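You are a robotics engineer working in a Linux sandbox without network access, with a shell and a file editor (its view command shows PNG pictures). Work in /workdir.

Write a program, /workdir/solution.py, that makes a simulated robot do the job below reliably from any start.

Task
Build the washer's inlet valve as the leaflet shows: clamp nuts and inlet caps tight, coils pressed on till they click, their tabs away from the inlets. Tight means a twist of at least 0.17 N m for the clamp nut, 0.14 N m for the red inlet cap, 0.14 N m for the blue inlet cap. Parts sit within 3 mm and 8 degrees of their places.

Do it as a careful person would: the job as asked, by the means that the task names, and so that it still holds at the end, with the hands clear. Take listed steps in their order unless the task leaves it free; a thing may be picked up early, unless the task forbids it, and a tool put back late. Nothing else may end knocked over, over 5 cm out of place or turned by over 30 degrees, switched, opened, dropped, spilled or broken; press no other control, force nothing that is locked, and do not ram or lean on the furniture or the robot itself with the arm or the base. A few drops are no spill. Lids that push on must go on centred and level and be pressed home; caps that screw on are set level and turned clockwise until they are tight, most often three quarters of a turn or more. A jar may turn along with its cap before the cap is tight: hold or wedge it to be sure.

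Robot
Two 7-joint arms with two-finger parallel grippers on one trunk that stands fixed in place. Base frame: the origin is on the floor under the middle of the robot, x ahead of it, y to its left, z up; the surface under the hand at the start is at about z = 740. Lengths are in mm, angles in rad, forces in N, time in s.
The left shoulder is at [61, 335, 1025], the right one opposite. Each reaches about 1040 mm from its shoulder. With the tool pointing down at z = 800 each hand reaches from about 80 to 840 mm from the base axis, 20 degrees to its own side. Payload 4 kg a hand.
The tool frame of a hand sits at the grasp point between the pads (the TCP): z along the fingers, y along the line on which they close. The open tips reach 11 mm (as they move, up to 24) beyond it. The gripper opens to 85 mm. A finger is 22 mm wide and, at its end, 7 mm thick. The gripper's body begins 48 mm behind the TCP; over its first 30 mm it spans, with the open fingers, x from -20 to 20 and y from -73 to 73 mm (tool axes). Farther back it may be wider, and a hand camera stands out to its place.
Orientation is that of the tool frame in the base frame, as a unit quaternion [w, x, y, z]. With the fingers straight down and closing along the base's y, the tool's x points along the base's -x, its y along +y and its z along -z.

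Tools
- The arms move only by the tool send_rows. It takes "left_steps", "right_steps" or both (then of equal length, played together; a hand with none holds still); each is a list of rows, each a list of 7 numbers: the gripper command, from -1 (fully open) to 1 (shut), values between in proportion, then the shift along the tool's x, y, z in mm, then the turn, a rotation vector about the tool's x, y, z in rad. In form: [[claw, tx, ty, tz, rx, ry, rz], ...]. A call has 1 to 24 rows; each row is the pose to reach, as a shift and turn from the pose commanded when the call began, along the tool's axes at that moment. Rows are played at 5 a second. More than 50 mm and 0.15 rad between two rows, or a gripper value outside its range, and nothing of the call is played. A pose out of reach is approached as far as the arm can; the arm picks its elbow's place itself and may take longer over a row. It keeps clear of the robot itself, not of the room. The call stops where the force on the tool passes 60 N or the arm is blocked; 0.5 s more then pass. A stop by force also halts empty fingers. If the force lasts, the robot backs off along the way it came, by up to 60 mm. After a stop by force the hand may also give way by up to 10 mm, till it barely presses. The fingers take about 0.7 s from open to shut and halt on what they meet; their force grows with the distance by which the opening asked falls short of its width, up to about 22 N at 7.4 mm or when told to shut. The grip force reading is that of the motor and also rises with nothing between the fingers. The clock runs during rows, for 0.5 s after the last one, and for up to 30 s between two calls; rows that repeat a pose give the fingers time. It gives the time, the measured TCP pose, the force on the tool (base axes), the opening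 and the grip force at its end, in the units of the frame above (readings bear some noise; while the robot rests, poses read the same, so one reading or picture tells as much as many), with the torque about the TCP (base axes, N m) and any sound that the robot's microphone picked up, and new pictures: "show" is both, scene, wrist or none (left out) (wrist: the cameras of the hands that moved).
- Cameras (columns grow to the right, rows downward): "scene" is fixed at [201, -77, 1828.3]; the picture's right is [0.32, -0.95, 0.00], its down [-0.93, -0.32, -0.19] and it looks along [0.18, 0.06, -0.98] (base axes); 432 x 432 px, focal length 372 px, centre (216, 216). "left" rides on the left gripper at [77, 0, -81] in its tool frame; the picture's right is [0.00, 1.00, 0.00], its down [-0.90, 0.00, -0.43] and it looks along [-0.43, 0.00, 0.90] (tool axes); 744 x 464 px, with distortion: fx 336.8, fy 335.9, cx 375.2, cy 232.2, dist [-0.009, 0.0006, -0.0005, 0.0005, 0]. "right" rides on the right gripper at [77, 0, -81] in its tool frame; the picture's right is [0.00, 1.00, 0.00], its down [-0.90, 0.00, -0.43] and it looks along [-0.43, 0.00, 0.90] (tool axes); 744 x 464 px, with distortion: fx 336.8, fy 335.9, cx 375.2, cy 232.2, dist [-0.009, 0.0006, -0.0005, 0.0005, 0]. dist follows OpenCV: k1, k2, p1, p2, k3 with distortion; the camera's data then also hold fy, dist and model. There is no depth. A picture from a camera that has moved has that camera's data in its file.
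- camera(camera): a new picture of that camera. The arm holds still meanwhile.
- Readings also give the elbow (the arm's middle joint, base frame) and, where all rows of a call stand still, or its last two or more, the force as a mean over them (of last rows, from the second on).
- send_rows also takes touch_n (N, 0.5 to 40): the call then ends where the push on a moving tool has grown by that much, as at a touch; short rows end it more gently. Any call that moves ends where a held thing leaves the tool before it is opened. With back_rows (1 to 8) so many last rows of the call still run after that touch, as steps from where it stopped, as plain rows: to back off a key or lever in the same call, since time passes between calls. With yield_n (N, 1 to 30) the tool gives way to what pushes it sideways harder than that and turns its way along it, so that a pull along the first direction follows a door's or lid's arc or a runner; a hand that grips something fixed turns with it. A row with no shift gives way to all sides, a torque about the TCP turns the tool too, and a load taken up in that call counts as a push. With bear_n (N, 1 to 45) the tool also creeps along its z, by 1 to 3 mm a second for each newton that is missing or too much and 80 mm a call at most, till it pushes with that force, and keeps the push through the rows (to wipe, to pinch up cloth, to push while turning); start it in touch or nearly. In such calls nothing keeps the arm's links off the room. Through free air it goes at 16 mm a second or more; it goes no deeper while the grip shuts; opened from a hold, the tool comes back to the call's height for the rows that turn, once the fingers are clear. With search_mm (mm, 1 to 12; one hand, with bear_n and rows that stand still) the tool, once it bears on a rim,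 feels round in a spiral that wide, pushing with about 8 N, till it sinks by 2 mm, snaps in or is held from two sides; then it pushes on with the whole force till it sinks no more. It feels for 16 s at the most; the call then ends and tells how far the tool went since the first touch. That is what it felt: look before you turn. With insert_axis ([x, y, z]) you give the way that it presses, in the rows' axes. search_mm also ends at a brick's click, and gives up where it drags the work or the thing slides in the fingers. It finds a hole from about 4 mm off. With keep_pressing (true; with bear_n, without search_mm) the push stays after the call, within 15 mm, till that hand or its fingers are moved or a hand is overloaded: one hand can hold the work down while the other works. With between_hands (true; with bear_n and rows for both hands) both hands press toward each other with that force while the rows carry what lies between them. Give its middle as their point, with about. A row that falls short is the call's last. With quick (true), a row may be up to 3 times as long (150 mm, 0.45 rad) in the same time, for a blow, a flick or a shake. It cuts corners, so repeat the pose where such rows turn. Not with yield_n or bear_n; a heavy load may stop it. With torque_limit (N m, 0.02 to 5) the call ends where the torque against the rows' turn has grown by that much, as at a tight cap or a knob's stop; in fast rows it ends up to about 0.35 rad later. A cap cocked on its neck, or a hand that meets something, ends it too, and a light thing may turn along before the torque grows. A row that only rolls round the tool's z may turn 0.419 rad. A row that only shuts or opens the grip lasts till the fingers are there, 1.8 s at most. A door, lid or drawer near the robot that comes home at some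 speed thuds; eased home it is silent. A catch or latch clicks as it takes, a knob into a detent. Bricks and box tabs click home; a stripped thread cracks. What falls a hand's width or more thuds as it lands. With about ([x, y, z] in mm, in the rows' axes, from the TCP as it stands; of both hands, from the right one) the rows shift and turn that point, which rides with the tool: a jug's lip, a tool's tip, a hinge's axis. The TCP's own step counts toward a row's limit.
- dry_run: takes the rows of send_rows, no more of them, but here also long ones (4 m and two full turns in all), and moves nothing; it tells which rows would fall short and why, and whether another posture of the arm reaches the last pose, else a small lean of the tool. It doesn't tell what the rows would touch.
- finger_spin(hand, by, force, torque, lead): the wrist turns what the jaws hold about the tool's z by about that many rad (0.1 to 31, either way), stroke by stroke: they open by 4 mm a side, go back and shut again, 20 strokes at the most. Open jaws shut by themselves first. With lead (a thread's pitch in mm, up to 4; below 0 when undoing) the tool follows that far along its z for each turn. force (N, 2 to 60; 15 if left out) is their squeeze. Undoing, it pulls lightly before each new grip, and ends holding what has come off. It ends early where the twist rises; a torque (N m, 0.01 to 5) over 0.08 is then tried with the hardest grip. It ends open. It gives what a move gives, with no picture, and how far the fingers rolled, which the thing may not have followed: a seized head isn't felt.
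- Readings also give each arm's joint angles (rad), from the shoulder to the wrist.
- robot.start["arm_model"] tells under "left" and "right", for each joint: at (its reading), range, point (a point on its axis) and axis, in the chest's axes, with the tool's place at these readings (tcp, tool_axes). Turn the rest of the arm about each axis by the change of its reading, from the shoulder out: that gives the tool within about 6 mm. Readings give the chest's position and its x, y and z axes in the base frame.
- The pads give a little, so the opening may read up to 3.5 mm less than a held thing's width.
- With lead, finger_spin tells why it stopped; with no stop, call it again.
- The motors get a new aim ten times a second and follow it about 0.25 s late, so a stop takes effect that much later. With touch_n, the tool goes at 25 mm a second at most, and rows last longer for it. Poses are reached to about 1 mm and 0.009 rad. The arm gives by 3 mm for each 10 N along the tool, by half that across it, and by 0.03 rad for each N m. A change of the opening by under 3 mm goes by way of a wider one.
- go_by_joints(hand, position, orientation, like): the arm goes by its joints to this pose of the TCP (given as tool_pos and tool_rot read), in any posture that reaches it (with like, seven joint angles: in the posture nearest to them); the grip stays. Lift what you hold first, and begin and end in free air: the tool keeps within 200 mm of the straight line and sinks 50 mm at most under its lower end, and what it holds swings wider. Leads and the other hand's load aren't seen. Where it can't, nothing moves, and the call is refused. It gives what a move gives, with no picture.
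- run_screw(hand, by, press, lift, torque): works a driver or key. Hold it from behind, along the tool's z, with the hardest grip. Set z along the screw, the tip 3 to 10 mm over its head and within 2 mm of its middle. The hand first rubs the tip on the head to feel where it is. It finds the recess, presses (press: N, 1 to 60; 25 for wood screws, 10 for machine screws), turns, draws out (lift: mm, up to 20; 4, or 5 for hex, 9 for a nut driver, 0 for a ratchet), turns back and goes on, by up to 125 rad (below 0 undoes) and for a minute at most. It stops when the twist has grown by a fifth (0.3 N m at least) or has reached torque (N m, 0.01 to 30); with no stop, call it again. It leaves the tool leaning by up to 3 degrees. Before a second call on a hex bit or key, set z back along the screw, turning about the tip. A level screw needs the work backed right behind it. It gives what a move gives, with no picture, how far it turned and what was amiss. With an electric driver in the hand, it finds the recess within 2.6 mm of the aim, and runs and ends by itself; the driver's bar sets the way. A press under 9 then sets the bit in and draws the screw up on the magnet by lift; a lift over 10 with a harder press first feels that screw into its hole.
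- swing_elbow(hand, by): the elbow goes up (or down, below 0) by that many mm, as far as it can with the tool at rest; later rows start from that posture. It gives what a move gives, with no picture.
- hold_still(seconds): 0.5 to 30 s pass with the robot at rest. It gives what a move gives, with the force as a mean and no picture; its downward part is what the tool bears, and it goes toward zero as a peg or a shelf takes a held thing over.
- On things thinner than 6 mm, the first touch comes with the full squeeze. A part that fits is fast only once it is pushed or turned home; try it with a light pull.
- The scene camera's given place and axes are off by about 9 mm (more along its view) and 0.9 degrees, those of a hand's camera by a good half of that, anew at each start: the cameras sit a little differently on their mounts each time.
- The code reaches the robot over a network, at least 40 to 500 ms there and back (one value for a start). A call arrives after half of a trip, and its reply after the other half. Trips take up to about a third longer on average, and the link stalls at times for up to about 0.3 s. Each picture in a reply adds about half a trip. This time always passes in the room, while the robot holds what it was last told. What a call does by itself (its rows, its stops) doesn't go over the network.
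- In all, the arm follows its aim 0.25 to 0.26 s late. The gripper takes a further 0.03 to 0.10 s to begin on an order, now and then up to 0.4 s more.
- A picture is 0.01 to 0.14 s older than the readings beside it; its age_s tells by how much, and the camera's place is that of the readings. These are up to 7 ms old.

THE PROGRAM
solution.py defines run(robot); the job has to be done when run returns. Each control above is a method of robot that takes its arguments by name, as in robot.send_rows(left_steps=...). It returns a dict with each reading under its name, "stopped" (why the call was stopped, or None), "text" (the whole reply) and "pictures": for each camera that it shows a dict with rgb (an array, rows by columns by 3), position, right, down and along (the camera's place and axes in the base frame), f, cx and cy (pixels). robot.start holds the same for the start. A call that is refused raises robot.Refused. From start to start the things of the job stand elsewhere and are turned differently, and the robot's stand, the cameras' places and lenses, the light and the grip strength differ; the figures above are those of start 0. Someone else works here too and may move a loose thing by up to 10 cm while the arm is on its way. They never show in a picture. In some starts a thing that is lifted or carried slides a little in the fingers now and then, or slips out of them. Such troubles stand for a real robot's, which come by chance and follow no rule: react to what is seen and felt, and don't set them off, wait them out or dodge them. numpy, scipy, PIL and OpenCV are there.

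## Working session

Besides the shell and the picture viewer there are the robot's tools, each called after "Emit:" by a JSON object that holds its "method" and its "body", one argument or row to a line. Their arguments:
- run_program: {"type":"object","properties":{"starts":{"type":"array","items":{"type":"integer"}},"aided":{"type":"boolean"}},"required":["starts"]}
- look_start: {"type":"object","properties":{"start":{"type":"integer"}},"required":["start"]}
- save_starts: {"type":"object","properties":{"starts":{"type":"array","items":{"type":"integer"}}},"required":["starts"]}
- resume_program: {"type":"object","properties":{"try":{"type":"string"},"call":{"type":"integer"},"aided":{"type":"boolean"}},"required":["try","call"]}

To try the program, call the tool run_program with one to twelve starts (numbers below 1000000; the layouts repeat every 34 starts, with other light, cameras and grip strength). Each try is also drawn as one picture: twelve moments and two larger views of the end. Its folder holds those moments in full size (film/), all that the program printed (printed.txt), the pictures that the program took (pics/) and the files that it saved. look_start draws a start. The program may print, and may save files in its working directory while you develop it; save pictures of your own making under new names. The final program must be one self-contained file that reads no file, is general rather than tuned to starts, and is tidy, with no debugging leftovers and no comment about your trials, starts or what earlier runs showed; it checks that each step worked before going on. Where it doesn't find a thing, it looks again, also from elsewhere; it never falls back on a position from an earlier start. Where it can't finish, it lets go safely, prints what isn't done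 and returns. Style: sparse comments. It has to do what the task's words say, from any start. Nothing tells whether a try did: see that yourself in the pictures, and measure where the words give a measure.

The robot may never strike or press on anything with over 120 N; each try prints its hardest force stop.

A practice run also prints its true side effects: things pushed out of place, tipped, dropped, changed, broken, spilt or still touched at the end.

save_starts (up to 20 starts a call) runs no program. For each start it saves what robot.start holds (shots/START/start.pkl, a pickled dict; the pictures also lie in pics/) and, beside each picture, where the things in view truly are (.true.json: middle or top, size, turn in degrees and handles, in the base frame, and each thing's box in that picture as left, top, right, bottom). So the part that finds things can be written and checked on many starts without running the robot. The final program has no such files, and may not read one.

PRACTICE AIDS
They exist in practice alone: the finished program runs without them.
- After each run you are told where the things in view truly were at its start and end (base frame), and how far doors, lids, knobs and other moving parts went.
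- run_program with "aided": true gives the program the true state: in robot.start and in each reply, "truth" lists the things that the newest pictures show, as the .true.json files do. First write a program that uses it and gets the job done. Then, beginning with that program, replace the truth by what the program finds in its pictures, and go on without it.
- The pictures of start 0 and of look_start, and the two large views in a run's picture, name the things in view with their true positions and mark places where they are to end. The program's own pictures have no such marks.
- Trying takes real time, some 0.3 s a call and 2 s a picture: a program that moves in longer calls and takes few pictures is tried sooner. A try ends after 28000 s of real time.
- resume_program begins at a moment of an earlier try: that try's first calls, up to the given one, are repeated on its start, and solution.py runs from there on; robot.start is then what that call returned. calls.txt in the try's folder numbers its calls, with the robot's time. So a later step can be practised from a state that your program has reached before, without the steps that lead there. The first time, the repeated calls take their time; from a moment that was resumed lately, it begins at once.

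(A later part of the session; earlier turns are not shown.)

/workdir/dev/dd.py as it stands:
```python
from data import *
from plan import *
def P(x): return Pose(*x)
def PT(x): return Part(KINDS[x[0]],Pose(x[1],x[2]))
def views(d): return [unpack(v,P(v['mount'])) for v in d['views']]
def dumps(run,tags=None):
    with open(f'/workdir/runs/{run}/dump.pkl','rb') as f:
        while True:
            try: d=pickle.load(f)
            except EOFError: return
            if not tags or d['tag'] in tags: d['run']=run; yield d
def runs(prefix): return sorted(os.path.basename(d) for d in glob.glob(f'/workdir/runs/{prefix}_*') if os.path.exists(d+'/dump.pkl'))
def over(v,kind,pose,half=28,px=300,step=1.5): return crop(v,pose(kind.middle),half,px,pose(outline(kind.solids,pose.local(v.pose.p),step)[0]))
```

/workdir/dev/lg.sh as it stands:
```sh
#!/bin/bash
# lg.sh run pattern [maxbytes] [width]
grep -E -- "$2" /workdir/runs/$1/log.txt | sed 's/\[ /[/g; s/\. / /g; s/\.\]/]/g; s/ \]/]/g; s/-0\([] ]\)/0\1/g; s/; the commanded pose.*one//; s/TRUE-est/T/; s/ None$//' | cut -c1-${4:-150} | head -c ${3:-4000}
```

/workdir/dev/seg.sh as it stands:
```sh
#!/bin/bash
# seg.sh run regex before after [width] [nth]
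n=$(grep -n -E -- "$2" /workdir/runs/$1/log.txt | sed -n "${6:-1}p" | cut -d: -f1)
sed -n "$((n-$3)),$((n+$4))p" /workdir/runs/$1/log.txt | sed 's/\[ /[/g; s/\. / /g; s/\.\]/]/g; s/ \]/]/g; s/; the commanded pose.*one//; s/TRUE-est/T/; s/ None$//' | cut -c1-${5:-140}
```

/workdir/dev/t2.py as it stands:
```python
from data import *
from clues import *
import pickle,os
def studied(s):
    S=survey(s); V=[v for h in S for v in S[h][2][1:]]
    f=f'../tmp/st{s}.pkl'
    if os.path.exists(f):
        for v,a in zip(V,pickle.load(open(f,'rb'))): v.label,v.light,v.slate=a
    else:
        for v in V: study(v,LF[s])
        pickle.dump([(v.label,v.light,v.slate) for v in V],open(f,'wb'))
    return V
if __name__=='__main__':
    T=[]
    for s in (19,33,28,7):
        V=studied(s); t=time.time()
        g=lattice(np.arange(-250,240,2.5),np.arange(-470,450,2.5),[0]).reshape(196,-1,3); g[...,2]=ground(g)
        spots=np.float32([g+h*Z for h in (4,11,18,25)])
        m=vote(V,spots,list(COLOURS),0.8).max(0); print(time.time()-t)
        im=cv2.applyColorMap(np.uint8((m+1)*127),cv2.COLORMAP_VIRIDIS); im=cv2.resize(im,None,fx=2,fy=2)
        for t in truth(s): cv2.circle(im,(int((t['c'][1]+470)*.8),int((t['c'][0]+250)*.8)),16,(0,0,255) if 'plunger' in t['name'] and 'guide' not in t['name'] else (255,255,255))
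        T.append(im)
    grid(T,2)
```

Emit:
{"method": "run_program", "body": {
  "starts": [22,23,24,26,27,29,30,31,32,18],
  "aided": true
}}

```text
start 22: the program ran to its end; ended at 2103 s after 1508 calls; force stops 0; side effects: none; picture: runs/022_start22/film.png
truly, at the start (base frame, mm): rubber diaphragm middle [406.0, 302.0, 746.0], turned 11.0 degrees; steel plunger middle [346.0, 158.0, 764.0], turned 20.0 degrees; plunger guide middle [480.0, 226.0, 774.0], turned 123.0 degrees; rubber diaphragm middle [620.0, 307.0, 746.0], turned 62.0 degrees; steel plunger middle [394.0, 207.0, 764.0], turned 147.0 degrees; plunger guide middle [543.0, 216.0, 774.0], turned 139.0 degrees; rubber diaphragm middle [603.0, -24.0, 752.0], turned -89.0 degrees; steel plunger middle [343.0, 206.0, 764.0], turned -171.0 degrees; plunger guide middle [316.0, 291.0, 762.0], turned -55.0 degrees; retainer plate middle [337.0, -71.0, 758.0], turned 81.0 degrees; filter screen middle [621.0, -254.0, 751.0], turned 89.0 degrees; filter screen middle [607.0, -201.0, 752.0], turned -117.0 degrees; red solenoid coil middle [267.0, -346.0, 753.0], turned -10.0 degrees; green solenoid coil middle [356.0, -411.0, 765.0], turned -7.0 degrees; blue solenoid coil middle [512.0, -325.0, 765.0], turned -180.0 degrees; clamp nut middle [304.0, -257.0, 762.0], turned 110.0 degrees
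truly, at the end (base frame, mm): rubber diaphragm middle [511.0, -90.0, 798.0], turned -136.0 degrees; plunger guide middle [480.0, 226.0, 774.0], turned 123.0 degrees; rubber diaphragm middle [620.0, 307.0, 746.0], turned 62.0 degrees; plunger guide middle [543.0, 216.0, 774.0], turned 139.0 degrees; rubber diaphragm middle [510.0, -42.0, 798.0], turned 96.0 degrees; plunger guide middle [316.0, 291.0, 762.0], turned -55.0 degrees; retainer plate middle [337.0, -71.0, 758.0], turned 81.0 degrees; filter screen middle [621.0, -254.0, 751.0], turned 89.0 degrees; filter screen middle [607.0, -201.0, 752.0], turned -117.0 degrees; red solenoid coil middle [267.0, -346.0, 753.0], turned -10.0 degrees; green solenoid coil middle [356.0, -411.0, 765.0], turned -7.0 degrees; blue solenoid coil middle [512.0, -325.0, 765.0], turned -180.0 degrees; clamp nut middle [304.0, -257.0, 762.0], turned 110.0 degrees; red inlet cap middle [447.0, -439.0, 768.0], turned -102.0 degrees; clamp nut middle [451.0, -497.0, 750.0], turned -144.0 degrees; blue inlet cap middle [564.0, -473.0, 756.0], turned -115.0 degrees
Setback with the diaphragm: the diaphragm does not stay on its foot
Setback with the diaphragm: the diaphragm does not stay on its foot
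Setback with the diaphragm: there is no steady view of the diaphragm
Setback with the diaphragm: the diaphragm slipped out of the fingers
Setback with the diaphragm: the diaphragm is no longer where it was seen
Setback with the diaphragm: the diaphragm gives the fingers no hold
Setback with the diaphragm: the diaphragm was not caught as meant
Setback with the diaphragm: the diaphragm is no longer where it was seen
Setback with the diaphragm: the diaphragm gives the fingers no hold
Setback with the diaphragm: the diaphragm is no longer where it was seen
Setback with the diaphragm: the diaphragm gives the fingers no hold
Setback with the diaphragm: the diaphragm gives the fingers no hold
Setback with the diaphragm: the diaphragm gives the fingers no hold
Setback with the diaphragm: the diaphragm gives the fingers no hold
Setback with the diaphragm: the diaphragm gives the fingers no hold
Setback with the diaphragm: the diaphragm gives the fingers no hold
Setback with the diaphragm: the diaphragm gives the fingers no hold
Setback with the diaphragm: the diaphragm gives the fingers no hold
Setback with the diaphragm: the diaphragm gives the fingers no hold
Setback with the diaphragm: the diaphragm gives the fingers no hold
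Setback with the diaphragm: the diaphragm gives the fingers no hold
Not done: diaphragm, plunger, plunger, plunger, plunger guide, plunger guide, plunger guide, retainer plate, clamp nut, clamp nut, red coil, green coil, blue coil, filter screen, filter screen, red inlet cap, blue inlet cap

start 23: the program ran to its end; ended at 1535 s after 720 calls; force stops 0; side effects: none; picture: runs/022_start23/film.png
truly, at the start (base frame, mm): rubber diaphragm middle [342.0, 272.0, 758.0], turned 30.0 degrees; steel plunger middle [539.0, 255.0, 764.0], turned -100.0 degrees; plunger guide middle [639.0, 463.0, 752.0], turned 166.0 degrees; rubber diaphragm middle [534.0, 445.0, 746.0], turned -44.0 degrees; steel plunger middle [426.0, 358.0, 764.0], turned 116.0 degrees; plunger guide middle [661.0, 201.0, 762.0], turned -160.0 degrees; rubber diaphragm middle [355.0, 459.0, 746.0], turned 108.0 degrees; steel plunger middle [670.0, 409.0, 752.0], turned 159.0 degrees; plunger guide middle [570.0, 340.0, 774.0], turned -41.0 degrees; retainer plate middle [390.0, 60.0, 758.0], turned -90.0 degrees; filter screen middle [658.0, -130.0, 752.0], turned 66.0 degrees; filter screen middle [384.0, -228.0, 764.0], turned 129.0 degrees; red solenoid coil middle [322.0, -271.0, 753.0], turned -74.0 degrees; green solenoid coil middle [610.0, -339.0, 753.0], turned 164.0 degrees; blue solenoid coil middle [465.0, -121.0, 765.0], turned -100.0 degrees; clamp nut middle [634.0, -45.0, 762.0], turned -10.0 degrees
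truly, at the end (base frame, mm): plunger guide middle [560.0, 12.0, 818.0], turned -123.0 degrees; plunger guide middle [560.0, 108.0, 818.0], turned -160.0 degrees; plunger guide middle [560.0, 60.0, 818.0], turned -40.0 degrees; retainer plate middle [561.0, 59.0, 804.0], turned -90.0 degrees; filter screen middle [503.0, 20.0, 798.0], turned 113.0 degrees; blue solenoid coil middle [566.0, 12.0, 824.0], turned -90.0 degrees; clamp nut middle [560.0, 155.0, 820.0], turned 38.0 degrees; red inlet cap middle [502.0, 100.0, 800.0], turned -31.0 degrees
The valve is built.

start 24: the program ran to its end; ended at 1700 s after 763 calls; force stops 0; side effects: none; picture: runs/022_start24/film.png
truly, at the start (base frame, mm): rubber diaphragm middle [518.0, 318.0, 752.0], turned -43.0 degrees; steel plunger middle [378.0, 75.0, 752.0], turned 88.0 degrees; rubber diaphragm middle [597.0, 230.0, 758.0], turned -147.0 degrees; steel plunger middle [674.0, 91.0, 764.0], turned 16.0 degrees; plunger guide middle [711.0, 191.0, 767.0], turned 12.0 degrees; rubber diaphragm middle [366.0, 300.0, 746.0], turned 93.0 degrees; steel plunger middle [493.0, -163.0, 764.0], turned -76.0 degrees; plunger guide middle [471.0, 123.0, 774.0], turned 145.0 degrees; retainer plate middle [440.0, -40.0, 758.0], turned -90.0 degrees; filter screen middle [545.0, -441.0, 752.0], turned 163.0 degrees; filter screen middle [702.0, -150.0, 752.0], turned 141.0 degrees; red solenoid coil middle [406.0, -374.0, 765.0], turned 91.0 degrees; green solenoid coil middle [733.0, -286.0, 753.0], turned -178.0 degrees; blue solenoid coil middle [655.0, -284.0, 765.0], turned -42.0 degrees; clamp nut middle [645.0, -437.0, 750.0], turned -94.0 degrees; red inlet cap middle [511.0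, -375.0, 768.0], turned -123.0 degrees
truly, at the end (base frame, mm): plunger guide middle [610.0, -40.0, 818.0], turned 158.0 degrees; plunger guide middle [610.0, 8.0, 818.0], turned 145.0 degrees; retainer plate middle [611.0, -41.0, 804.0], turned -90.0 degrees; red solenoid coil middle [616.0, 8.0, 824.0], turned -89.0 degrees; green solenoid coil middle [616.0, -40.0, 824.0], turned -90.0 degrees; blue solenoid coil middle [616.0, -88.0, 824.0], turned -90.0 degrees; clamp nut middle [610.0, -135.0, 820.0], turned 161.0 degrees; red inlet cap middle [552.0, 0.0, 800.0], turned 46.0 degrees; clamp nut middle [610.0, 55.0, 820.0], turned -66.0 degrees; blue inlet cap middle [552.0, -80.0, 800.0], turned -155.0 degrees
The valve is built.

start 26: the program ran to its end; ended at 1817 s after 759 calls; force stops 0; side effects: none; picture: runs/022_start26/film.png
truly, at the start (base frame, mm): rubber diaphragm middle [565.0, 167.0, 758.0], turned -81.0 degrees; steel plunger middle [500.0, 51.0, 764.0], turned 35.0 degrees; plunger guide middle [474.0, 320.0, 774.0], turned 34.0 degrees; rubber diaphragm middle [718.0, 317.0, 746.0], turned -115.0 degrees; steel plunger middle [447.0, 186.0, 764.0], turned -140.0 degrees; plunger guide middle [647.0, 201.0, 774.0], turned -55.0 degrees; rubber diaphragm middle [370.0, 40.0, 746.0], turned 16.0 degrees; steel plunger middle [587.0, 268.0, 764.0], turned 96.0 degrees; plunger guide middle [515.0, 389.0, 762.0], turned -140.0 degrees; retainer plate middle [440.0, 10.0, 758.0], turned -90.0 degrees; filter screen middle [437.0, -173.0, 764.0], turned 134.0 degrees; filter screen middle [700.0, -280.0, 752.0], turned -20.0 degrees; red solenoid coil middle [553.0, -376.0, 753.0], turned 135.0 degrees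; green solenoid coil middle [376.0, -247.0, 753.0], turned -136.0 degrees; blue solenoid coil middle [542.0, -153.0, 765.0], turned 117.0 degrees; clamp nut middle [585.0, -316.0, 762.0], turned 178.0 degrees
truly, at the end (base frame, mm): plunger guide middle [610.0, 10.0, 818.0], turned 35.0 degrees; plunger guide middle [610.0, 58.0, 818.0], turned -55.0 degrees; retainer plate middle [610.0, 9.0, 804.0], turned -90.0 degrees; red solenoid coil middle [616.0, 58.0, 824.0], turned -91.0 degrees; green solenoid coil middle [616.0, 10.0, 824.0], turned -91.0 degrees; blue solenoid coil middle [616.0, -38.0, 824.0], turned -90.0 degrees; clamp nut middle [610.0, 105.0, 820.0], turned 149.0 degrees; clamp nut middle [610.0, -85.0, 820.0], turned 177.0 degrees
The valve is built.

start 27: the program ran to its end; ended at 2036 s after 890 calls; force stops 0; side effects: none; picture: runs/022_start27/film.png
truly, at the start (base frame, mm): rubber diaphragm middle [346.0, 324.0, 758.0], turned -172.0 degrees; steel plunger middle [545.0, 223.0, 764.0], turned 159.0 degrees; plunger guide middle [457.0, 420.0, 752.0], turned 11.0 degrees; rubber diaphragm middle [550.0, 349.0, 758.0], turned -164.0 degrees; steel plunger middle [519.0, 298.0, 764.0], turned 100.0 degrees; plunger guide middle [453.0, 256.0, 774.0], turned -84.0 degrees; rubber diaphragm middle [651.0, 157.0, 752.0], turned 90.0 degrees; steel plunger middle [434.0, 101.0, 764.0], turned -105.0 degrees; plunger guide middle [436.0, 182.0, 774.0], turned -9.0 degrees; retainer plate middle [390.0, 10.0, 758.0], turned -90.0 degrees; filter screen middle [590.0, -377.0, 752.0], turned 174.0 degrees; filter screen middle [440.0, -75.0, 764.0], turned 127.0 degrees; red solenoid coil middle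 [525.0, -396.0, 753.0], turned -163.0 degrees; green solenoid coil middle [660.0, -69.0, 757.0], turned -155.0 degrees; blue solenoid coil middle [676.0, -300.0, 753.0], turned -91.0 degrees; clamp nut middle [323.0, 34.0, 750.0], turned -9.0 degrees
truly, at the end (base frame, mm): plunger guide middle [560.0, 10.0, 818.0], turned -84.0 degrees; plunger guide middle [560.0, 58.0, 818.0], turned -10.0 degrees; retainer plate middle [560.0, 9.0, 804.0], turned -90.0 degrees; filter screen middle [502.0, 50.0, 798.0], turned 172.0 degrees; red solenoid coil middle [566.0, 58.0, 824.0], turned -90.0 degrees; green solenoid coil middle [566.0, 10.0, 824.0], turned -89.0 degrees; blue solenoid coil middle [566.0, -38.0, 824.0], turned -89.0 degrees; clamp nut middle [560.0, 105.0, 820.0], turned -65.0 degrees; red inlet cap middle [502.0, 50.0, 800.0], turned 4.0 degrees; clamp nut middle [560.0, -85.0, 820.0], turned 79.0 degrees; blue inlet cap middle [502.0, -30.0, 800.0], turned 136.0 degrees
The valve is built.

start 29: the program ran to its end; ended at 1618 s after 764 calls; force stops 0; side effects: none; picture: runs/022_start29/film.png
truly, at the start (base frame, mm): rubber diaphragm middle [468.0, 125.0, 758.0], turned -109.0 degrees; steel plunger middle [679.0, -39.0, 752.0], turned 132.0 degrees; plunger guide middle [523.0, 112.0, 774.0], turned 121.0 degrees; rubber diaphragm middle [445.0, 203.0, 758.0], turned 147.0 degrees; steel plunger middle [636.0, 77.0, 764.0], turned 46.0 degrees; plunger guide middle [444.0, 257.0, 774.0], turned 98.0 degrees; rubber diaphragm middle [609.0, 186.0, 758.0], turned -173.0 degrees; steel plunger middle [433.0, -107.0, 764.0], turned -75.0 degrees; plunger guide middle [661.0, -179.0, 767.0], turned -105.0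 degrees; retainer plate middle [390.0, -90.0, 758.0], turned -90.0 degrees; filter screen middle [442.0, -280.0, 764.0], turned -120.0 degrees; filter screen middle [378.0, -241.0, 764.0], turned 153.0 degrees; red solenoid coil middle [609.0, -303.0, 765.0], turned 28.0 degrees; green solenoid coil middle [372.0, -465.0, 753.0], turned -82.0 degrees; blue solenoid coil middle [497.0, -283.0, 765.0], turned 106.0 degrees; clamp nut middle [320.0, -448.0, 750.0], turned -104.0 degrees
truly, at the end (base frame, mm): plunger guide middle [560.0, -42.0, 818.0], turned 139.0 degrees; plunger guide middle [560.0, -138.0, 818.0], turned 139.0 degrees; plunger guide middle [560.0, -90.0, 818.0], turned -78.0 degrees; retainer plate middle [560.0, -89.0, 804.0], turned -90.0 degrees; filter screen middle [503.0, -130.0, 798.0], turned -118.0 degrees; filter screen middle [503.0, -50.0, 798.0], turned 168.0 degrees; red solenoid coil middle [566.0, -42.0, 824.0], turned -90.0 degrees; green solenoid coil middle [566.0, -90.0, 824.0], turned -90.0 degrees; blue solenoid coil middle [566.0, -138.0, 824.0], turned -89.0 degrees; clamp nut middle [560.0, -185.0, 820.0], turned -117.0 degrees; red inlet cap middle [502.0, -50.0, 800.0], turned 178.0 degrees; clamp nut middle [560.0, 5.0, 820.0], turned -43.0 degrees; blue inlet cap middle [502.0, -130.0, 800.0], turned -19.0 degrees
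Setback with the plunger: stopped in row 10 (left hand): the held thing left the tool; the commanded pose is now the measured one
The valve is built.

start 30: the program ran to its end; ended at 1549 s after 828 calls; force stops 0; side effects: none; picture: runs/022_start30/film.png
truly, at the start (base frame, mm): rubber diaphragm middle [704.0, 297.0, 746.0], turned -12.0 degrees; steel plunger middle [628.0, 317.0, 764.0], turned 126.0 degrees; plunger guide middle [658.0, 72.0, 762.0], turned -114.0 degrees; rubber diaphragm middle [651.0, 409.0, 746.0], turned 66.0 degrees; steel plunger middle [323.0, 234.0, 752.0], turned -89.0 degrees; plunger guide middle [427.0, 348.0, 774.0], turned -51.0 degrees; rubber diaphragm middle [364.0, 416.0, 746.0], turned 89.0 degrees; steel plunger middle [670.0, 30.0, 752.0], turned 118.0 degrees; plunger guide middle [453.0, 172.0, 774.0], turned 44.0 degrees; retainer plate middle [342.0, -11.0, 758.0], turned -80.0 degrees; filter screen middle [438.0, -241.0, 764.0], turned -109.0 degrees; filter screen middle [441.0, -133.0, 764.0], turned 47.0 degrees; red solenoid coil middle [516.0, -242.0, 765.0], turned -160.0 degrees; green solenoid coil middle [549.0, -366.0, 753.0], turned 14.0 degrees; blue solenoid coil middle [650.0, 147.0, 753.0], turned 85.0 degrees; clamp nut middle [425.0, 57.0, 762.0], turned -112.0 degrees
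truly, at the end (base frame, mm): rubber diaphragm middle [560.0, 58.0, 798.0], turned 48.0 degrees; steel plunger middle [608.0, 236.0, 756.0], turned 178.0 degrees; plunger guide middle [561.0, 190.0, 774.0], turned -178.0 degrees; rubber diaphragm middle [560.0, 10.0, 798.0], turned 76.0 degrees; steel plunger middle [525.0, 31.0, 770.0], turned 76.0 degrees; plunger guide middle [427.0, 348.0, 774.0], turned -51.0 degrees; rubber diaphragm middle [560.0, -37.0, 798.0], turned 88.0 degrees; steel plunger middle [560.0, 58.0, 810.0], turned 134.0 degrees; plunger guide middle [453.0, 172.0, 774.0], turned 44.0 degrees; retainer plate middle [342.0, -11.0, 758.0], turned -80.0 degrees; filter screen middle [438.0, -241.0, 764.0], turned -109.0 degrees; filter screen middle [441.0, -133.0, 764.0], turned 47.0 degrees; red solenoid coil middle [516.0, -242.0, 765.0], turned -160.0 degrees; green solenoid coil middle [549.0, -366.0, 753.0], turned 14.0 degrees; blue solenoid coil middle [650.0, 147.0, 753.0], turned 85.0 degrees; clamp nut middle [425.0, 57.0, 762.0], turned -112.0 degrees
Setback with the plunger: stopped in row 12 (left hand): the held thing left the tool; the commanded pose is now the measured one
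Setback with the plunger: the plunger did not stay on its seat
Setback with the plunger: the plunger gives the fingers no hold
Setback with the plunger: the plunger gives the fingers no hold
Setback with the plunger: the plunger is no longer where it was seen
Setback with the plunger: the plunger gives the fingers no hold
Setback with the plunger: the plunger is no longer where it was seen
Setback with the plunger: the plunger gives the fingers no hold
Setback with the plunger: the plunger gives the fingers no hold
Setback with the plunger: the plunger is no longer where it was seen
Setback with the plunger: the plunger is no longer where it was seen
Setback with the plunger: the plunger gives the fingers no hold
Setback with the plunger: the plunger gives the fingers no hold
Setback with the plunger: the plunger gives the fingers no hold
Not done: plunger, plunger, plunger guide, plunger guide, plunger guide, retainer plate, clamp nut, clamp nut, red coil, green coil, blue coil, filter screen, filter screen, red inlet cap, blue inlet cap

start 31: the program ran to its end; ended at 2207 s after 910 calls; force stops 0; side effects: none; picture: runs/022_start31/film.png
truly, at the start (base frame, mm): rubber diaphragm middle [557.0, 301.0, 758.0], turned -146.0 degrees; steel plunger middle [279.0, 92.0, 752.0], turned -35.0 degrees; plunger guide middle [272.0, 220.0, 762.0], turned -147.0 degrees; rubber diaphragm middle [616.0, 62.0, 746.0], turned 125.0 degrees; steel plunger middle [498.0, 353.0, 764.0], turned -155.0 degrees; plunger guide middle [613.0, 377.0, 762.0], turned 65.0 degrees; rubber diaphragm middle [510.0, 408.0, 746.0], turned -23.0 degrees; steel plunger middle [341.0, 351.0, 764.0], turned -64.0 degrees; plunger guide middle [403.0,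 219.0, 774.0], turned -172.0 degrees; retainer plate middle [348.0, 54.0, 758.0], turned 92.0 degrees; filter screen middle [299.0, -198.0, 764.0], turned -124.0 degrees; filter screen middle [605.0, -277.0, 752.0], turned -80.0 degrees; red solenoid coil middle [427.0, -362.0, 756.0], turned 27.0 degrees; green solenoid coil middle [604.0, -62.0, 760.0], turned 47.0 degrees; blue solenoid coil middle [548.0, -363.0, 753.0], turned -63.0 degrees; clamp nut middle [266.0, -309.0, 750.0], turned 66.0 degrees
truly, at the end (base frame, mm): plunger guide middle [510.0, 10.0, 818.0], turned 153.0 degrees; plunger guide middle [510.0, -38.0, 818.0], turned 111.0 degrees; plunger guide middle [510.0, 58.0, 818.0], turned -158.0 degrees; retainer plate middle [511.0, 10.0, 804.0], turned 90.0 degrees; filter screen middle [453.0, 50.0, 798.0], turned -80.0 degrees; green solenoid coil middle [516.0, 10.0, 824.0], turned -90.0 degrees; blue solenoid coil middle [516.0, -38.0, 824.0], turned -90.0 degrees; clamp nut middle [510.0, -85.0, 820.0], turned 178.0 degrees; red inlet cap middle [452.0, 50.0, 800.0], turned -25.0 degrees; clamp nut middle [510.0, 105.0, 820.0], turned -26.0 degrees; blue inlet cap middle [452.0, -30.0, 800.0], turned -135.0 degrees
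Setback with the plunger: the plunger is no longer where it was seen
The valve is built.

start 32: the program ran to its end; ended at 1839 s after 803 calls; force stops 0; side effects: none; picture: runs/022_start32/film.png
truly, at the start (base frame, mm): rubber diaphragm middle [604.0, 305.0, 758.0], turned -83.0 degrees; steel plunger middle [517.0, 174.0, 764.0], turned -156.0 degrees; plunger guide middle [550.0, 264.0, 774.0], turned 172.0 degrees; rubber diaphragm middle [673.0, -9.0, 746.0], turned 96.0 degrees; steel plunger middle [503.0, 266.0, 764.0], turned 71.0 degrees; plunger guide middle [672.0, 270.0, 762.0], turned 127.0 degrees; rubber diaphragm middle [537.0, 356.0, 746.0], turned 169.0 degrees; steel plunger middle [666.0, 104.0, 752.0], turned 133.0 degrees; plunger guide middle [319.0, 65.0, 762.0], turned 165.0 degrees; retainer plate middle [405.0, 64.0, 758.0], turned 102.0 degrees; filter screen middle [633.0, -173.0, 764.0], turned 166.0 degrees; filter screen middle [653.0, -218.0, 752.0], turned 97.0 degrees; red solenoid coil middle [370.0, -424.0, 753.0], turned -180.0 degrees; green solenoid coil middle [540.0, -222.0, 765.0], turned -170.0 degrees; blue solenoid coil middle [676.0, -298.0, 753.0], turned -92.0 degrees; clamp nut middle [508.0, -320.0, 762.0], turned 4.0 degrees
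truly, at the end (base frame, mm): plunger guide middle [560.0, -40.0, 818.0], turned 175.0 degrees; plunger guide middle [560.0, -87.0, 818.0], turned 111.0 degrees; plunger guide middle [560.0, 8.0, 818.0], turned 137.0 degrees; retainer plate middle [560.0, -39.0, 804.0], turned 90.0 degrees; blue inlet cap middle [502.0, -80.0, 800.0], turned -72.0 degrees
Setback with the filter screen: the filter screen was not caught as meant
The valve is built.

start 18: the program ran to its end; ended at 1136 s after 696 calls; force stops 0; side effects: none; picture: runs/022_start18/film.png
truly, at the start (base frame, mm): rubber diaphragm middle [479.0, 319.0, 758.0], turned 178.0 degrees; steel plunger middle [398.0, 104.0, 764.0], turned -20.0 degrees; plunger guide middle [305.0, 356.0, 774.0], turned -130.0 degrees; rubber diaphragm middle [503.0, 196.0, 758.0], turned 174.0 degrees; steel plunger middle [271.0, 310.0, 744.0], turned -90.0 degrees; plunger guide middle [557.0, 383.0, 762.0], turned -178.0 degrees; rubber diaphragm middle [315.0, 193.0, 758.0], turned -11.0 degrees; steel plunger middle [361.0, 395.0, 752.0], turned -79.0 degrees; plunger guide middle [427.0, 393.0, 762.0], turned -153.0 degrees; retainer plate middle [335.0, 46.0, 758.0], turned 101.0 degrees; filter screen middle [320.0, -284.0, 764.0], turned 79.0 degrees; filter screen middle [378.0, -177.0, 764.0], turned -69.0 degrees; red solenoid coil middle [607.0, -112.0, 753.0], turned 150.0 degrees; green solenoid coil middle [582.0, -372.0, 753.0], turned 99.0 degrees; blue solenoid coil middle [545.0, -254.0, 765.0], turned -87.0 degrees; clamp nut middle [273.0, -239.0, 750.0], turned 21.0 degrees
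truly, at the end (base frame, mm): rubber diaphragm middle [511.0, -38.0, 798.0], turned 162.0 degrees; steel plunger middle [511.0, 58.0, 810.0], turned -49.0 degrees; plunger guide middle [305.0, 356.0, 774.0], turned -130.0 degrees; rubber diaphragm middle [510.0, 58.0, 798.0], turned -127.0 degrees; steel plunger middle [271.0, 310.0, 744.0], turned -90.0 degrees; plunger guide middle [557.0, 383.0, 762.0], turned -178.0 degrees; rubber diaphragm middle [510.0, 10.0, 798.0], turned -12.0 degrees; plunger guide middle [427.0, 393.0, 762.0], turned -153.0 degrees; retainer plate middle [335.0, 46.0, 758.0], turned 101.0 degrees; filter screen middle [320.0, -284.0, 764.0], turned 79.0 degrees; green solenoid coil middle [582.0, -372.0, 753.0], turned 99.0 degrees; blue solenoid coil middle [545.0, -254.0, 765.0], turned -87.0 degrees; clamp nut middle [273.0, -239.0, 750.0], turned 21.0 degrees; red inlet cap middle [321.0, -181.0, 768.0], turned 90.0 degrees; clamp nut middle [419.0, -303.0, 762.0], turned -112.0 degrees; blue inlet cap middle [569.0, -307.0, 768.0], turned -25.0 degrees
Setback with the plunger: stopped in row 15 (left hand): the held thing left the tool; the commanded pose is now the measured one
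Setback with the plunger: the plunger is no longer where it was seen
Setback with the plunger: the plunger is no longer where it was seen
Setback with the plunger: the plunger gives the fingers no hold
Setback with the plunger: the plunger is no longer where it was seen
Setback with the plunger: the plunger is no longer where it was seen
Setback with the plunger: the plunger is no longer where it was seen
Setback with the plunger: the plunger is no longer where it was seen
Setback with the plunger: the plunger gives the fingers no hold
Setback with the plunger: the plunger is no longer where it was seen
Setback with the plunger: the plunger is no longer where it was seen
Setback with the plunger: the plunger gives the fingers no hold
Setback with the plunger: the plunger is no longer where it was seen
Setback with the plunger: the plunger is no longer where it was seen
Not done: plunger, plunger, plunger guide, plunger guide, plunger guide, retainer plate, clamp nut, clamp nut, red coil, green coil, blue coil, filter screen, filter screen, red inlet cap, blue inlet cap
```

```bash
cd /workdir/dev && ./seg.sh 022_start22 '== seat 2' 0 60 165 | head -c 8000
```

```text
1051 1525 == seat 2 diaphragm
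1059 1538 measure diaphragm [54.7 -61.1 1.5] tilt 157 sc 8 fit 0.02 lead 29 last -0.12 shift [-5.3 6.6 0.9] T [-29.6 60.9 43.7] tilt 0
1059 1538 SETBACK the diaphragm is no longer where it was seen
1069 1550 seek diaphragm [25.2 22.8 19.7] tilt 0 sc 32 fit 0.31 lead 1
1075 1560 measure diaphragm [29.5 14.9 21.8] tilt 148 sc 20 fit 0.29 lead 2 last 0.29 shift [4.3 -7.9 2.1] T [-4.4 -15 23.4] tilt 0
1075 1560 SETBACK the diaphragm gives the fingers no hold
1085 1573 seek diaphragm [-5 43.7 17.7] tilt 125 sc 68 fit 0.34 lead 44
1091 1583 measure diaphragm [4.1 39.2 19.9] tilt 11 sc 23 fit 0.23 lead 1 last -0.00 shift [9.1 -4.4 2.2] T [20 8.6 25.3] tilt 0
1091 1583 SETBACK the diaphragm is no longer where it was seen
1101 1595 seek diaphragm [32.1 26.1 20.7] tilt 122 sc 33 fit 0.31 lead 19
1107 1603 measure diaphragm [25.3 20.2 20.6] tilt 12 sc 22 fit 0.25 lead 1 last 0.28 shift [-6.8 -5.9 -0.1] T [-0.2 -20.4 24.6] tilt 0
1107 1603 SETBACK the diaphragm gives the fingers no hold
1126 1617 unwind right [-1.2 0.4 -1.1 2.4 0.2 0.6 1.5] [-0.3 0.2 0 2.4 -0.4 0.7 2.2]
1185 1661 survey 24 17 of 17 MB 307
1196 1705 seek diaphragm [35.8 -26.3 25.8] tilt 125 sc 70 fit 0.44 lead 36
1202 1713 measure diaphragm [35.5 -25.8 25] tilt 116 sc 107 fit 0.33 lead 42 last 0.38 shift [-0.3 0.6 -0.7] T [-10.4 25.6 20.2] tilt 0
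1202 1713 SETBACK the diaphragm gives the fingers no hold
1212 1725 seek diaphragm [35.7 22 23.9] tilt 116 sc 67 fit 0.32 lead 18
1218 1734 measure diaphragm [36.8 26.1 27.9] tilt 125 sc 63 fit 0.25 lead 24 last 0.43 shift [1.1 4.1 4] T [-12.8 21.8 17.3] tilt 0
1218 1734 SETBACK the diaphragm gives the fingers no hold
1228 1747 seek diaphragm [-4.2 47 22.6] tilt 127 sc 25 fit 0.17 lead 7
1234 1755 measure diaphragm [-4.3 45.2 23.9] tilt 70 sc 50 fit 0.40 lead 22 last 0.54 shift [-0.1 -1.7 1.3] T [28.3 2.6 21.3] tilt 0
1234 1755 SETBACK the diaphragm gives the fingers no hold
1244 1767 seek diaphragm [34.6 27.9 25.2] tilt 123 sc 61 fit 0.44 lead 40
1250 1776 measure diaphragm [37.6 28.7 27.3] tilt 126 sc 86 fit 0.34 lead 30 last 0.54 shift [3 0.8 2.1] T [-13.5 19.1 17.9] tilt 0
1250 1776 SETBACK the diaphragm gives the fingers no hold
1326 1838 survey 24 17 of 17 MB 307
1339 1888 seek diaphragm [26.9 -26.5 19.9] tilt 162 sc 31 fit 0.46 lead 3
1345 1896 measure diaphragm [25.3 -25.1 19.6] tilt 2 sc 26 fit 0.27 lead 2 last 0.27 shift [-1.6 1.4 -0.3] T [-0.2 25 25.6] tilt 0
1345 1896 SETBACK the diaphragm gives the fingers no hold
1356 1912 seek diaphragm [31.3 -22.5 19.1] tilt 129 sc 50 fit 0.44 lead 26
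1362 1920 measure diaphragm [37.1 -20.2 26.8] tilt 127 sc 82 fit 0.32 lead 29 last 0.49 shift [5.8 2.3 7.7] T [-12.1 20.1 18.4] tilt 0
1362 1920 SETBACK the diaphragm gives the fingers no hold
1372 1933 seek diaphragm [25.4 23.2 19.7] tilt 0 sc 38 fit 0.37 lead 1
1378 1941 measure diaphragm [25.5 19.7 20.6] tilt 9 sc 24 fit 0.28 lead 2 last 0.22 shift [0.1 -3.5 0.9] T [-0.4 -19.9 24.6] tilt 0
1378 1941 SETBACK the diaphragm gives the fingers no hold
1388 1956 seek diaphragm [35 18.5 24.4] tilt 56 sc 28 fit 0.36 lead 2
1394 1963 measure diaphragm [32.4 23.5 25.7] tilt 73 sc 28 fit 0.32 lead 18 last 0.42 shift [-2.7 5 1.3] T [-7.3 -23.7 19.5] tilt 0
1394 1963 SETBACK the diaphragm gives the fingers no hold
1416 1979 unwind right [-1.3 0.5 -1.1 2.3 0.2 0.7 1.6] [-0.4 0.2 0 2.3 -0.4 0.7 2.3]
1472 2020 survey 24 17 of 17 MB 307
1483 2065 seek diaphragm [36.4 -25.2 25.9] tilt 127 sc 70 fit 0.44 lead 33
1489 2073 measure diaphragm [35.8 -25.7 24.3] tilt 115 sc 111 fit 0.32 lead 40 last 0.35 shift [-0.6 -0.5 -1.6] T [-10.7 25.5 20.9] tilt 0
1489 2073 SETBACK the diaphragm gives the fingers no hold
1499 2086 seek diaphragm [33.4 -28 21.7] tilt 126 sc 61 fit 0.41 lead 23
1505 2096 measure diaphragm [37.1 -20.7 27.3] tilt 126 sc 82 fit 0.33 lead 29 last 0.51 shift [3.7 7.3 5.5] T [-12 20.5 17.9] tilt 0
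1505 2096 SETBACK the diaphragm gives the fingers no hold
1508 2103 end 406.08 MB 307
```

```bash
cd /workdir/dev && ./seg.sh 022_start30 'SETBACK' 6 30 165 | head -c 5000; echo; echo ======; ./seg.sh 022_start18 'SETBACK' 6 26 165 | head -c 4000
```

```text
215 394 press 5 {} [0.8 -0.7 -0] F [-0.4 0.8 4]
220 401 verify plunger share 0.84 [0.1 -0.3 0] T [0 -0.2 -0] tilt 0
220 401 == seat 4 plunger
226 412 measure plunger [91.9 307.3 11.2] tilt 179 sc 181 fit 0.47 lead 1 last 0.41 shift [0.1 0.1 -0.4] T [0.3 -0.5 0.4] tilt 0
230 421 grasp left gap 8.00 of 8 err [0.1 0.8 1.4] lean 0 F [-1 0.7 0] rest
233 426 ! send_rows stopped in row 12 (left hand): the held thing left the tool thud
233 426 SETBACK stopped in row 12 (left hand): the held thing left the tool
244 444 feel plunger -5.14
255 465 seek plunger [72.5 226.7 3.9] tilt 90 sc 191 fit 0.47 lead 1
261 477 measure plunger [-212.6 224.6 -1.5] tilt 1 sc 66 fit 0.17 lead 2 last 0.24 shift [0.5 0.5 -1.1] T [-0.2 -0.7 1.1] tilt 0
265 487 grasp left gap 8.00 of 8 err [-0.6 0.3 0.4] lean 0 F [0 -0.2 0.5] rest
266 489 draw in [-212.8 224.4 23.6] [72.2 0 0] 0
270 497 held plunger share 0.66 shift [-6.1 -0 0] [0 0 0] gap 8.00 T [5.1 -3.1 0.7] tilt 0
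278 509 touch plunger [0.9 -0.4 5.9] entry 5.90 F [0.2 -0.2 1.3]
279 511 press 5 {} [0.9 -0.5 5.8] F [0.6 0.1 4.9]
280 528 press 6 {'search_mm': 2.5} [-0.1 -2.1 5.6] F [1.6 2.8 6.6]
284 533 held plunger share 0.72 shift [-0 -0 7.2] [0 -0 -0] gap 8.00 T [4.9 -3.3 8.6] tilt 3
292 545 touch plunger [-0.8 -0.7 -1.9] entry 5.90 F [0.6 0.3 1.2]
293 547 press 5 {} [-0.7 -0.8 -2.1] F [0.3 -0.7 3.4]
299 556 verify plunger share 0.55 [0.8 -0.4 -0] T [0 47.8 -0] tilt 0
310 573 feel plunger -5.74
311 576 SETBACK the plunger did not stay on its seat
322 593 feel plunger -5.74
333 612 seek plunger [-9.3 21.9 17.7] tilt 90 sc 88 fit 0.30 lead 1
340 627 measure plunger [-9.7 21.4 16.6] tilt 88 sc 90 fit 0.24 lead 1 last 0.20 shift [-0.4 -0.5 -1.1] T [-1.2 -0.5 1] tilt 90
340 627 SETBACK the plunger gives the fingers no hold
350 645 seek plunger [-10.3 21.5 17.7] tilt 90 sc 86 fit 0.30 lead 2
357 660 measure plunger [-9.7 21.2 16.7] tilt 89 sc 95 fit 0.24 lead 0 last 0.21 shift [0.6 -0.3 -1] T [-1.2 -0.4 0.9] tilt 90
357 660 SETBACK the plunger gives the fingers no hold
434 755 survey 24 15 of 15 MB 303
444 804 seek plunger [-9.5 21.9 17.7] tilt 90 sc 59 fit 0.25 lead 2
444 804 unwind left [1.1 0.7 1.1 1.9 -1 1 -1.6] [0.4 0.5 0 1.8 -0.3 0.6 -2.3]
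455 836 measure plunger [-10.1 21.6 16.6] tilt 91 sc 129 fit 0.37 lead 1 last 0.43 shift [-0.6 -0.3 -1.1] T [-0.8 -0.7 1] tilt 90
461 846 measure plunger [-12.4 45.3 23.5] tilt 121 sc 6 fit 0.63 lead 0 last -0.00 shift [7.3 10.3 0.2] T [1.5 -24.4 -5.9] tilt 90
461 846 SETBACK the plunger is no longer where it was seen
471 863 seek plunger [63.8 19.9 -2.6] tilt 53 sc 32 fit 0.19 lead 2
478 879 measure plunger [63.7 14.6 5.9] tilt 49 sc 45 fit 0.18 lead 31 last 0.19 shift [-0.1 -5.2 8.5] T [-39.6 33.2 51.7] tilt 0

======
224 376 verify plunger share 0.75 [0.5 -0.5 0] T [0.9 -0 0.1] tilt 0
224 376 == seat 4 plunger
230 388 measure plunger [-125.3 384.7 -1.2] tilt 174 sc 102 fit 0.26 lead 2 last 0.09 shift [-0.2 -0.6 -0.8] T [0.2 0.2 0.9] tilt 0
234 397 grasp left gap 8.10 of 8 err [-0.3 -0.4 0.8] lean 0 F [-0.1 0.6 0] rest
235 398 draw in [-125.5 384.2 22.9] [0 -39.8 0] 0
238 406 ! send_rows stopped in row 15 (left hand): the held thing left the tool
238 406 SETBACK stopped in row 15 (left hand): the held thing left the tool
239 407 ! send_rows stopped in row 1 (left hand): the held thing left the tool
250 426 feel plunger -5.24
260 441 seek plunger [4.8 62.7 17.7] tilt 90 sc 88 fit 0.42 lead 1
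266 452 measure plunger [5.9 63 16.1] tilt 89 sc 62 fit 0.34 lead 2 last 0.00 shift [1.1 0.3 -1.6] T [-0.9 1 1.6] tilt 90
266 452 SETBACK the plunger is no longer where it was seen
276 467 seek plunger [6 60.7 17.7] tilt 90 sc 81 fit 0.42 lead 2
283 481 measure plunger [4.5 65.7 18.3] tilt 90 sc 77 fit 0.36 lead 0 last -0.00 shift [-1.5 5 0.6] T [0.5 -1.7 -0.6] tilt 90
283 481 SETBACK the plunger is no longer where it was seen
293 495 seek plunger [6.3 61.1 17.7] tilt 90 sc 85 fit 0.43 lead 0
300 509 measure plunger [4.1 65.7 18.7] tilt 94 sc 78 fit 0.34 lead 1 last 0.07 shift [-2.3 4.6 1] T [0.9 -1.7 -1] tilt 90
300 509 SETBACK the plunger gives the fingers no hold
377 590 survey 24 15 of 15 MB 289
386 631 seek plunger [5.2 63.6 17.7] tilt 90 sc 69 fit 0.34 lead 0
392 642 measure plunger [7.7 65.8 20.5] tilt 134 sc 8 fit 0.20 lead 0 last -0.00 shift [2.5 2.2 2.8] T [-2.7 -1.8 -2.8] tilt 90
392 642 SETBACK the plunger is no longer where it was seen
402 657 seek plunger [6.3 64.5 17.7] tilt 90 sc 73 fit 0.39 lead 1
409 671 measure plunger [4.4 63.9 16.9] tilt 94 sc 78 fit 0.35 lead 2 last -0.00 shift [-1.9 -0.6 -0.8] T [0.6 0.1 0.8] tilt 90
409 671 SETBACK the plunger is no longer where it was seen
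419 686 seek plunger [5.7 61.2 17.7] tilt 90 sc 80 fit 0.42 lead 8
426 700 measure plunger [4.5 64.1 16.8] tilt 95 sc 80 fit 0.37 lead 2 last -0.00 shift [-1.2 3 -0.9] T [0.5 -0.1 0.9] tilt 90
426 700 SETBACK the plunger is no longer where it was seen
436 715 seek plunger [6.5 61.4 17.7] tilt 90 sc 80 fit 0.41 lead 1
443 730 measure plunger [4.6 64.7 16.9] tilt 83 sc 75 fit 0.34 lead 2 last 0.01 shift [-1.9 3.3 -0.8] T [0.4 -0.7 0.7] tilt 90
443 730 SETBACK the plunger is no longer where it was seen
520 816 survey 24 15 of 15 MB 343
529 857 seek plunger [5.4 63.9 17.7] tilt 90 sc 75 fit 0.36 lead 1
```

```bash
cd /workdir/dev && ./lg.sh 022_start22 'measure|grasp|held|set down|SETB|seek|!' 9000 150 | head -75
```

```text
115 152 measure diaphragm [117.2 65.3 0.1] tilt 90 sc 434 fit 0.54 lead 41 last 0.38 shift [-0.3 -0.8 -0.7] T [-0.1 0.5 -0.9] tilt 90
119 161 grasp left gap 24.00 of 23.80 err [1.2 -0.6 0.2] lean 1 F [-0.8 0.2 -1.1] rest 90
123 166 held diaphragm share 0.84 shift [0.1 0 0] [0 0 0] gap 24.00 T [0.6 -0.4 0.1] tilt 91
131 176 set down diaphragm left -0.93 [36.8 184.2 10.6]
143 197 measure diaphragm [40.2 178 11.8] tilt 89 sc 504 fit 0.65 lead 71 last 0.57 shift [0.4 -1.2 0.2] T [-0.1 -0.1 -0.6] tilt 90
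147 205 grasp left gap 23.70 of 23.80 err [0.4 0.9 1.2] lean 1 F [-0.3 -0.4 -0.1] rest 90
151 208 held diaphragm share 0.82 shift [-0.5 0 0] [0 0 0] gap 23.70 T [0.1 -1.1 1.3] tilt 90
159 219 set down diaphragm left -1.64 [37 186 9.9]
171 239 measure diaphragm [40.7 180.1 11.7] tilt 90 sc 517 fit 0.66 lead 50 last 0.57 shift [0.7 -0.8 0.1] T [-0.6 -0.2 -0.5] tilt 90
175 248 grasp left gap 24.20 of 23.80 err [0.9 -0.4 0.3] lean 0 F [0 -0.6 0.9] rest 90
179 251 held diaphragm share 0.83 shift [-0.1 0 0] [0 0 0] gap 24.20 T [0.2 0.6 -0.8] tilt 89
187 261 set down diaphragm left -0.19 [37.3 185 11.4]
199 282 measure diaphragm [40.3 179.6 11.7] tilt 90 sc 507 fit 0.65 lead 56 last 0.56 shift [0.1 -0.3 0.1] T [-0.3 0.3 -0.5] tilt 90
203 290 grasp left gap 23.70 of 23.80 err [-0.6 1.4 1] lean 0 F [0.2 0.8 1.3] rest 90
207 293 held diaphragm share 0.85 shift [-0.1 0 0] [0 0 0] gap 23.70 T [-0.2 -0.6 -0.4] tilt 91
215 303 set down diaphragm left -0.45 [37.7 184.5 11.1]
227 324 measure diaphragm [42.4 180.3 12.2] tilt 90 sc 499 fit 0.63 lead 42 last 0.57 shift [1.7 0.8 0.6] T [-0.3 -0.4 -1] tilt 90
231 332 grasp left gap 23.70 of 23.80 err [0.5 -0.4 0.1] lean 0 F [0.3 0.7 -0.1] rest 90
235 335 held diaphragm share 0.85 shift [-0.1 0 0] [0 0 0] gap 23.70 T [-0.2 0.4 0.2] tilt 90
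243 345 set down diaphragm left -0.00 [37.7 185.4 11.6]
255 365 measure diaphragm [40.7 180.6 12] tilt 89 sc 508 fit 0.64 lead 48 last 0.57 shift [0.1 0.4 0.4] T [-0.7 0.2 -0.8] tilt 90
259 373 grasp left gap 24.10 of 23.80 err [1 0.4 1.3] lean 0 F [-0.3 -0.1 0.4] rest 90
263 376 held diaphragm share 0.85 shift [0.2 0 0] [0 0 0] gap 24.10 T [-0.3 -0.1 -1.4] tilt 90
271 386 set down diaphragm left 0.06 [37.3 184.6 11.7]
283 407 measure diaphragm [38.9 179 12] tilt 90 sc 506 fit 0.65 lead 54 last 0.57 shift [-1.3 -0.5 0.4] T [0.1 -0.2 -0.8] tilt 90
287 415 grasp left gap 24.00 of 23.80 err [1.8 0 0] lean 1 F [-0.2 0.1 -0.5] rest 90
291 418 held diaphragm share 0.72 shift [-1.1 0 0] [0 0 0] gap 24.00 T [-0.4 0.1 -0.4] tilt 90
299 428 set down diaphragm left -0.46 [35.8 186.7 11.1]
311 448 measure diaphragm [37.7 180.5 12.2] tilt 90 sc 541 fit 0.65 lead 76 last 0.56 shift [-1 -1 0.6] T [-0.6 0.3 -1] tilt 90
315 456 grasp left gap 23.60 of 23.80 err [-0.3 -0.7 -0.8] lean 0 F [1.1 0.2 -0.2] rest 90
319 459 held diaphragm share 0.78 shift [-1.2 0 0] [0 0 0] gap 23.60 T [0.2 0.4 0.8] tilt 90
327 469 set down diaphragm left -0.98 [36.7 185.9 10.6]
329 472 SETBACK the diaphragm does not stay on its foot
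340 491 measure diaphragm [41.5 181.2 12] tilt 89 sc 494 fit 0.63 lead 37 last 0.58 shift [1.9 0.3 0.4] T [-0.5 -0.3 -0.8] tilt 90
344 498 grasp left gap 23.20 of 23.80 err [-0.1 -1.2 0.5] lean 1 F [-0.5 -0.7 0.6] rest 90
348 501 held diaphragm share 0.80 shift [0.2 0 0] [0 0 0] gap 23.20 T [-0.6 0.4 -0.7] tilt 91
356 512 set down diaphragm left 0.28 [37.6 185.1 11.9]
368 532 measure diaphragm [41 180.5 11.5] tilt 89 sc 501 fit 0.64 lead 41 last 0.56 shift [0.5 0.5 -0.1] T [0.1 0.4 -0.3] tilt 90
372 540 grasp left gap 23.50 of 23.80 err [1 -1.1 -0.3] lean 1 F [-0.3 0 0.5] rest 90
376 542 held diaphragm share 0.83 shift [-0.1 0 0] [0 0 0] gap 23.50 T [0 0.6 -0.6] tilt 91
384 552 set down diaphragm left -0.12 [36.4 185.2 11.4]
396 573 measure diaphragm [39.5 180.7 11.6] tilt 90 sc 523 fit 0.66 lead 60 last 0.56 shift [0.2 0.6 0] T [-0.4 0.2 -0.4] tilt 90
400 581 grasp left gap 23.50 of 23.80 err [0.6 -0.2 -0.5] lean 0 F [-0.6 1.1 0.3] rest 90
404 584 held diaphragm share 0.80 shift [-0.8 0 0] [0 0 0] gap 23.50 T [0.2 -0.1 0.8] tilt 87
410 592 set down diaphragm left -1.20 [37.2 185 10.4]
422 612 measure diaphragm [41.3 179 12.2] tilt 90 sc 508 fit 0.65 lead 64 last 0.57 shift [1.2 -0.8 0.6] T [-0.2 -0.2 -1] tilt 90
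425 615 measure diaphragm [41.1 179 11.5] tilt 90 sc 540 fit 0.61 lead 54 last 0.54 shift [-0.2 0 -0.7] T [0 -0.2 -0.3] tilt 90
428 619 measure diaphragm [40.9 179 11.3] tilt 89 sc 554 fit 0.61 lead 59 last 0.60 shift [-0.1 -0.1 -0.2] T [0.1 -0.1 -0.1] tilt 90
432 627 grasp left gap 23.80 of 23.80 err [0.4 -0.8 1.5] lean 6 F [0.3 -0.8 -0.3] rest 90
436 630 held diaphragm share 0.80 shift [-0.2 0 0] [0 0 0] gap 23.80 T [-0.3 0 -0.4] tilt 91
444 640 set down diaphragm left -0.32 [35.8 185.1 11.3]
456 659 measure diaphragm [39.1 179.9 12.1] tilt 93 sc 555 fit 0.67 lead 82 last 0.58 shift [0.3 -0.1 0.5] T [0 0 -0.9] tilt 90
460 667 grasp left gap 23.20 of 23.80 err [0.7 0.6 -0.7] lean 3 F [0.6 -0.4 -0.4] rest 90
464 671 held diaphragm share 0.80 shift [-0.3 0 0] [0 0 0] gap 23.20 T [-0.1 0 -0.3] tilt 88
472 682 set down diaphragm left 0.11 [36 186.3 11.7]
484 702 measure diaphragm [39.5 181 11.7] tilt 89 sc 541 fit 0.65 lead 80 last 0.57 shift [0.7 -0.2 0.1] T [-0.5 -0.1 -0.5] tilt 90
488 710 grasp left gap 23.70 of 23.80 err [0.6 -0.2 1] lean 0 F [-0.7 -0.4 0.4] rest 90
492 713 held diaphragm share 0.83 shift [-0.5 0 0] [0 0 0] gap 23.70 T [0 -0.3 -0.3] tilt 91
500 723 set down diaphragm left -0.90 [36.4 184.6 10.7]
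512 743 measure diaphragm [40.6 179.7 12.2] tilt 90 sc 508 fit 0.65 lead 55 last 0.57 shift [1.3 0.1 0.6] T [-0.6 0.2 -1] tilt 90
516 752 grasp left gap 23.70 of 23.80 err [-1.2 0 0.6] lean 0 F [-0.1 0.6 -0.1] rest 90
520 755 held diaphragm share 0.84 shift [0.2 0 0] [0 0 0] gap 23.70 T [-0.5 0.5 -0.8] tilt 90
528 765 set down diaphragm left 0.46 [36.9 184.9 12.1]
540 786 measure diaphragm [40.1 180.2 11.6] tilt 89 sc 495 fit 0.63 lead 44 last 0.57 shift [0.2 0.4 0] T [0 -0.3 -0.4] tilt 90
544 794 grasp left gap 23.80 of 23.80 err [1.8 -0.5 0.8] lean 1 F [-0.5 0.6 -0.5] rest 90
548 797 held diaphragm share 0.85 shift [-0.5 0 0] [0 0 0] gap 23.80 T [0.5 -1.2 1.1] tilt 91
556 807 set down diaphragm left -1.08 [36.1 185.8 10.5]
558 810 SETBACK the diaphragm does not stay on its foot
569 829 measure diaphragm [42.2 181.9 11.9] tilt 90 sc 553 fit 0.66 lead 85 last 0.57 shift [3.2 1.1 0.3] T [-0.1 0 -0.7] tilt 90
573 837 grasp left gap 23.70 of 23.80 err [0.3 0.1 0.4] lean 1 F [-0.5 0.2 -0.7] rest 90
577 840 held diaphragm share 0.83 shift [-0.1 0 0] [0 0 0] gap 23.70 T [0 -0.6 0.3] tilt 91
585 851 set down diaphragm left -0.89 [36.1 185.6 10.7]
597 871 measure diaphragm [40.1 180.4 12.3] tilt 90 sc 514 fit 0.66 lead 53 last 0.57 shift [1.1 -0.1 0.7] T [0 0.4 -1.1] tilt 90
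603 882 measure diaphragm [39.8 180.3 11.6] tilt 90 sc 536 fit 0.60 lead 51 last 0.51 shift [-0.3 -0.1 -0.7] T [0.3 0.6 -0.4] tilt 90
609 893 measure diaphragm [39.9 180.4 11.8] tilt 90 sc 536 fit 0.59 lead 53 last 0.57 shift [0.1 0.1 0.2] T [0.2 0.4 -0.6] tilt 90
```

```bash
cd /workdir/dev && cat tz.py th.py; cat dbg.py | head -60
```

```text
from dd import *
T=[]
def add(run,call,n=2,half=40):
    for d in dumps(run,['measure']):
        if d['call']==call:
            p=PT(d['found'])
            for v in views(d)[-n:]: T.append(over(v,p.kind,p.pose,half,280,2.5))
for a in sys.argv[1:]:
    r,c,*n=a.split(':'); add(r,int(c),*map(int,n))
grid(T,4)
from dd import *
T=[]
for a in sys.argv[1:]:
    r,c=a.split(':')
    for d in dumps(r,['held']):
        if d['call']==int(c):
            k=KINDS[d['kind']]; h=P(d['held']); v=views(d)[0]; q,s=in_hand(v,k,h)
            T+=[over(v,k,v.tool@h,24,300),over(v,k,v.tool@q,24,300)]
grid(T,4)
from t2 import *
def found(s): return [Part(KINDS[k],p,a,b) for k,p,a,b in pickle.load(open(f'../tmp/found{s}.pkl','rb'))]
def show(V,c,part=None,n=3,half=32,px=180,maps=None):
    site=Site(V,np.array(c,float)); T=[]
    for i in range(n):
        if i>=len(site.views): T+=[np.zeros((px,px,3),'uint8')]*(1+2*(maps is not None)); continue
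        v=site.views[i]; P=part.pose(outline(part.kind.solids,part.pose.local(v.pose.p),3.5)[0]) if part else ()
        T.append(crop(v,c,half,px,P))
        if maps is not None:
            for m in (site.maps[i][maps],site.maps[i][10:].max(0)): T.append(cv2.resize(cv2.applyColorMap(np.uint8((m+1)*127),cv2.COLORMAP_VIRIDIS),(px,px)))
    return T
```

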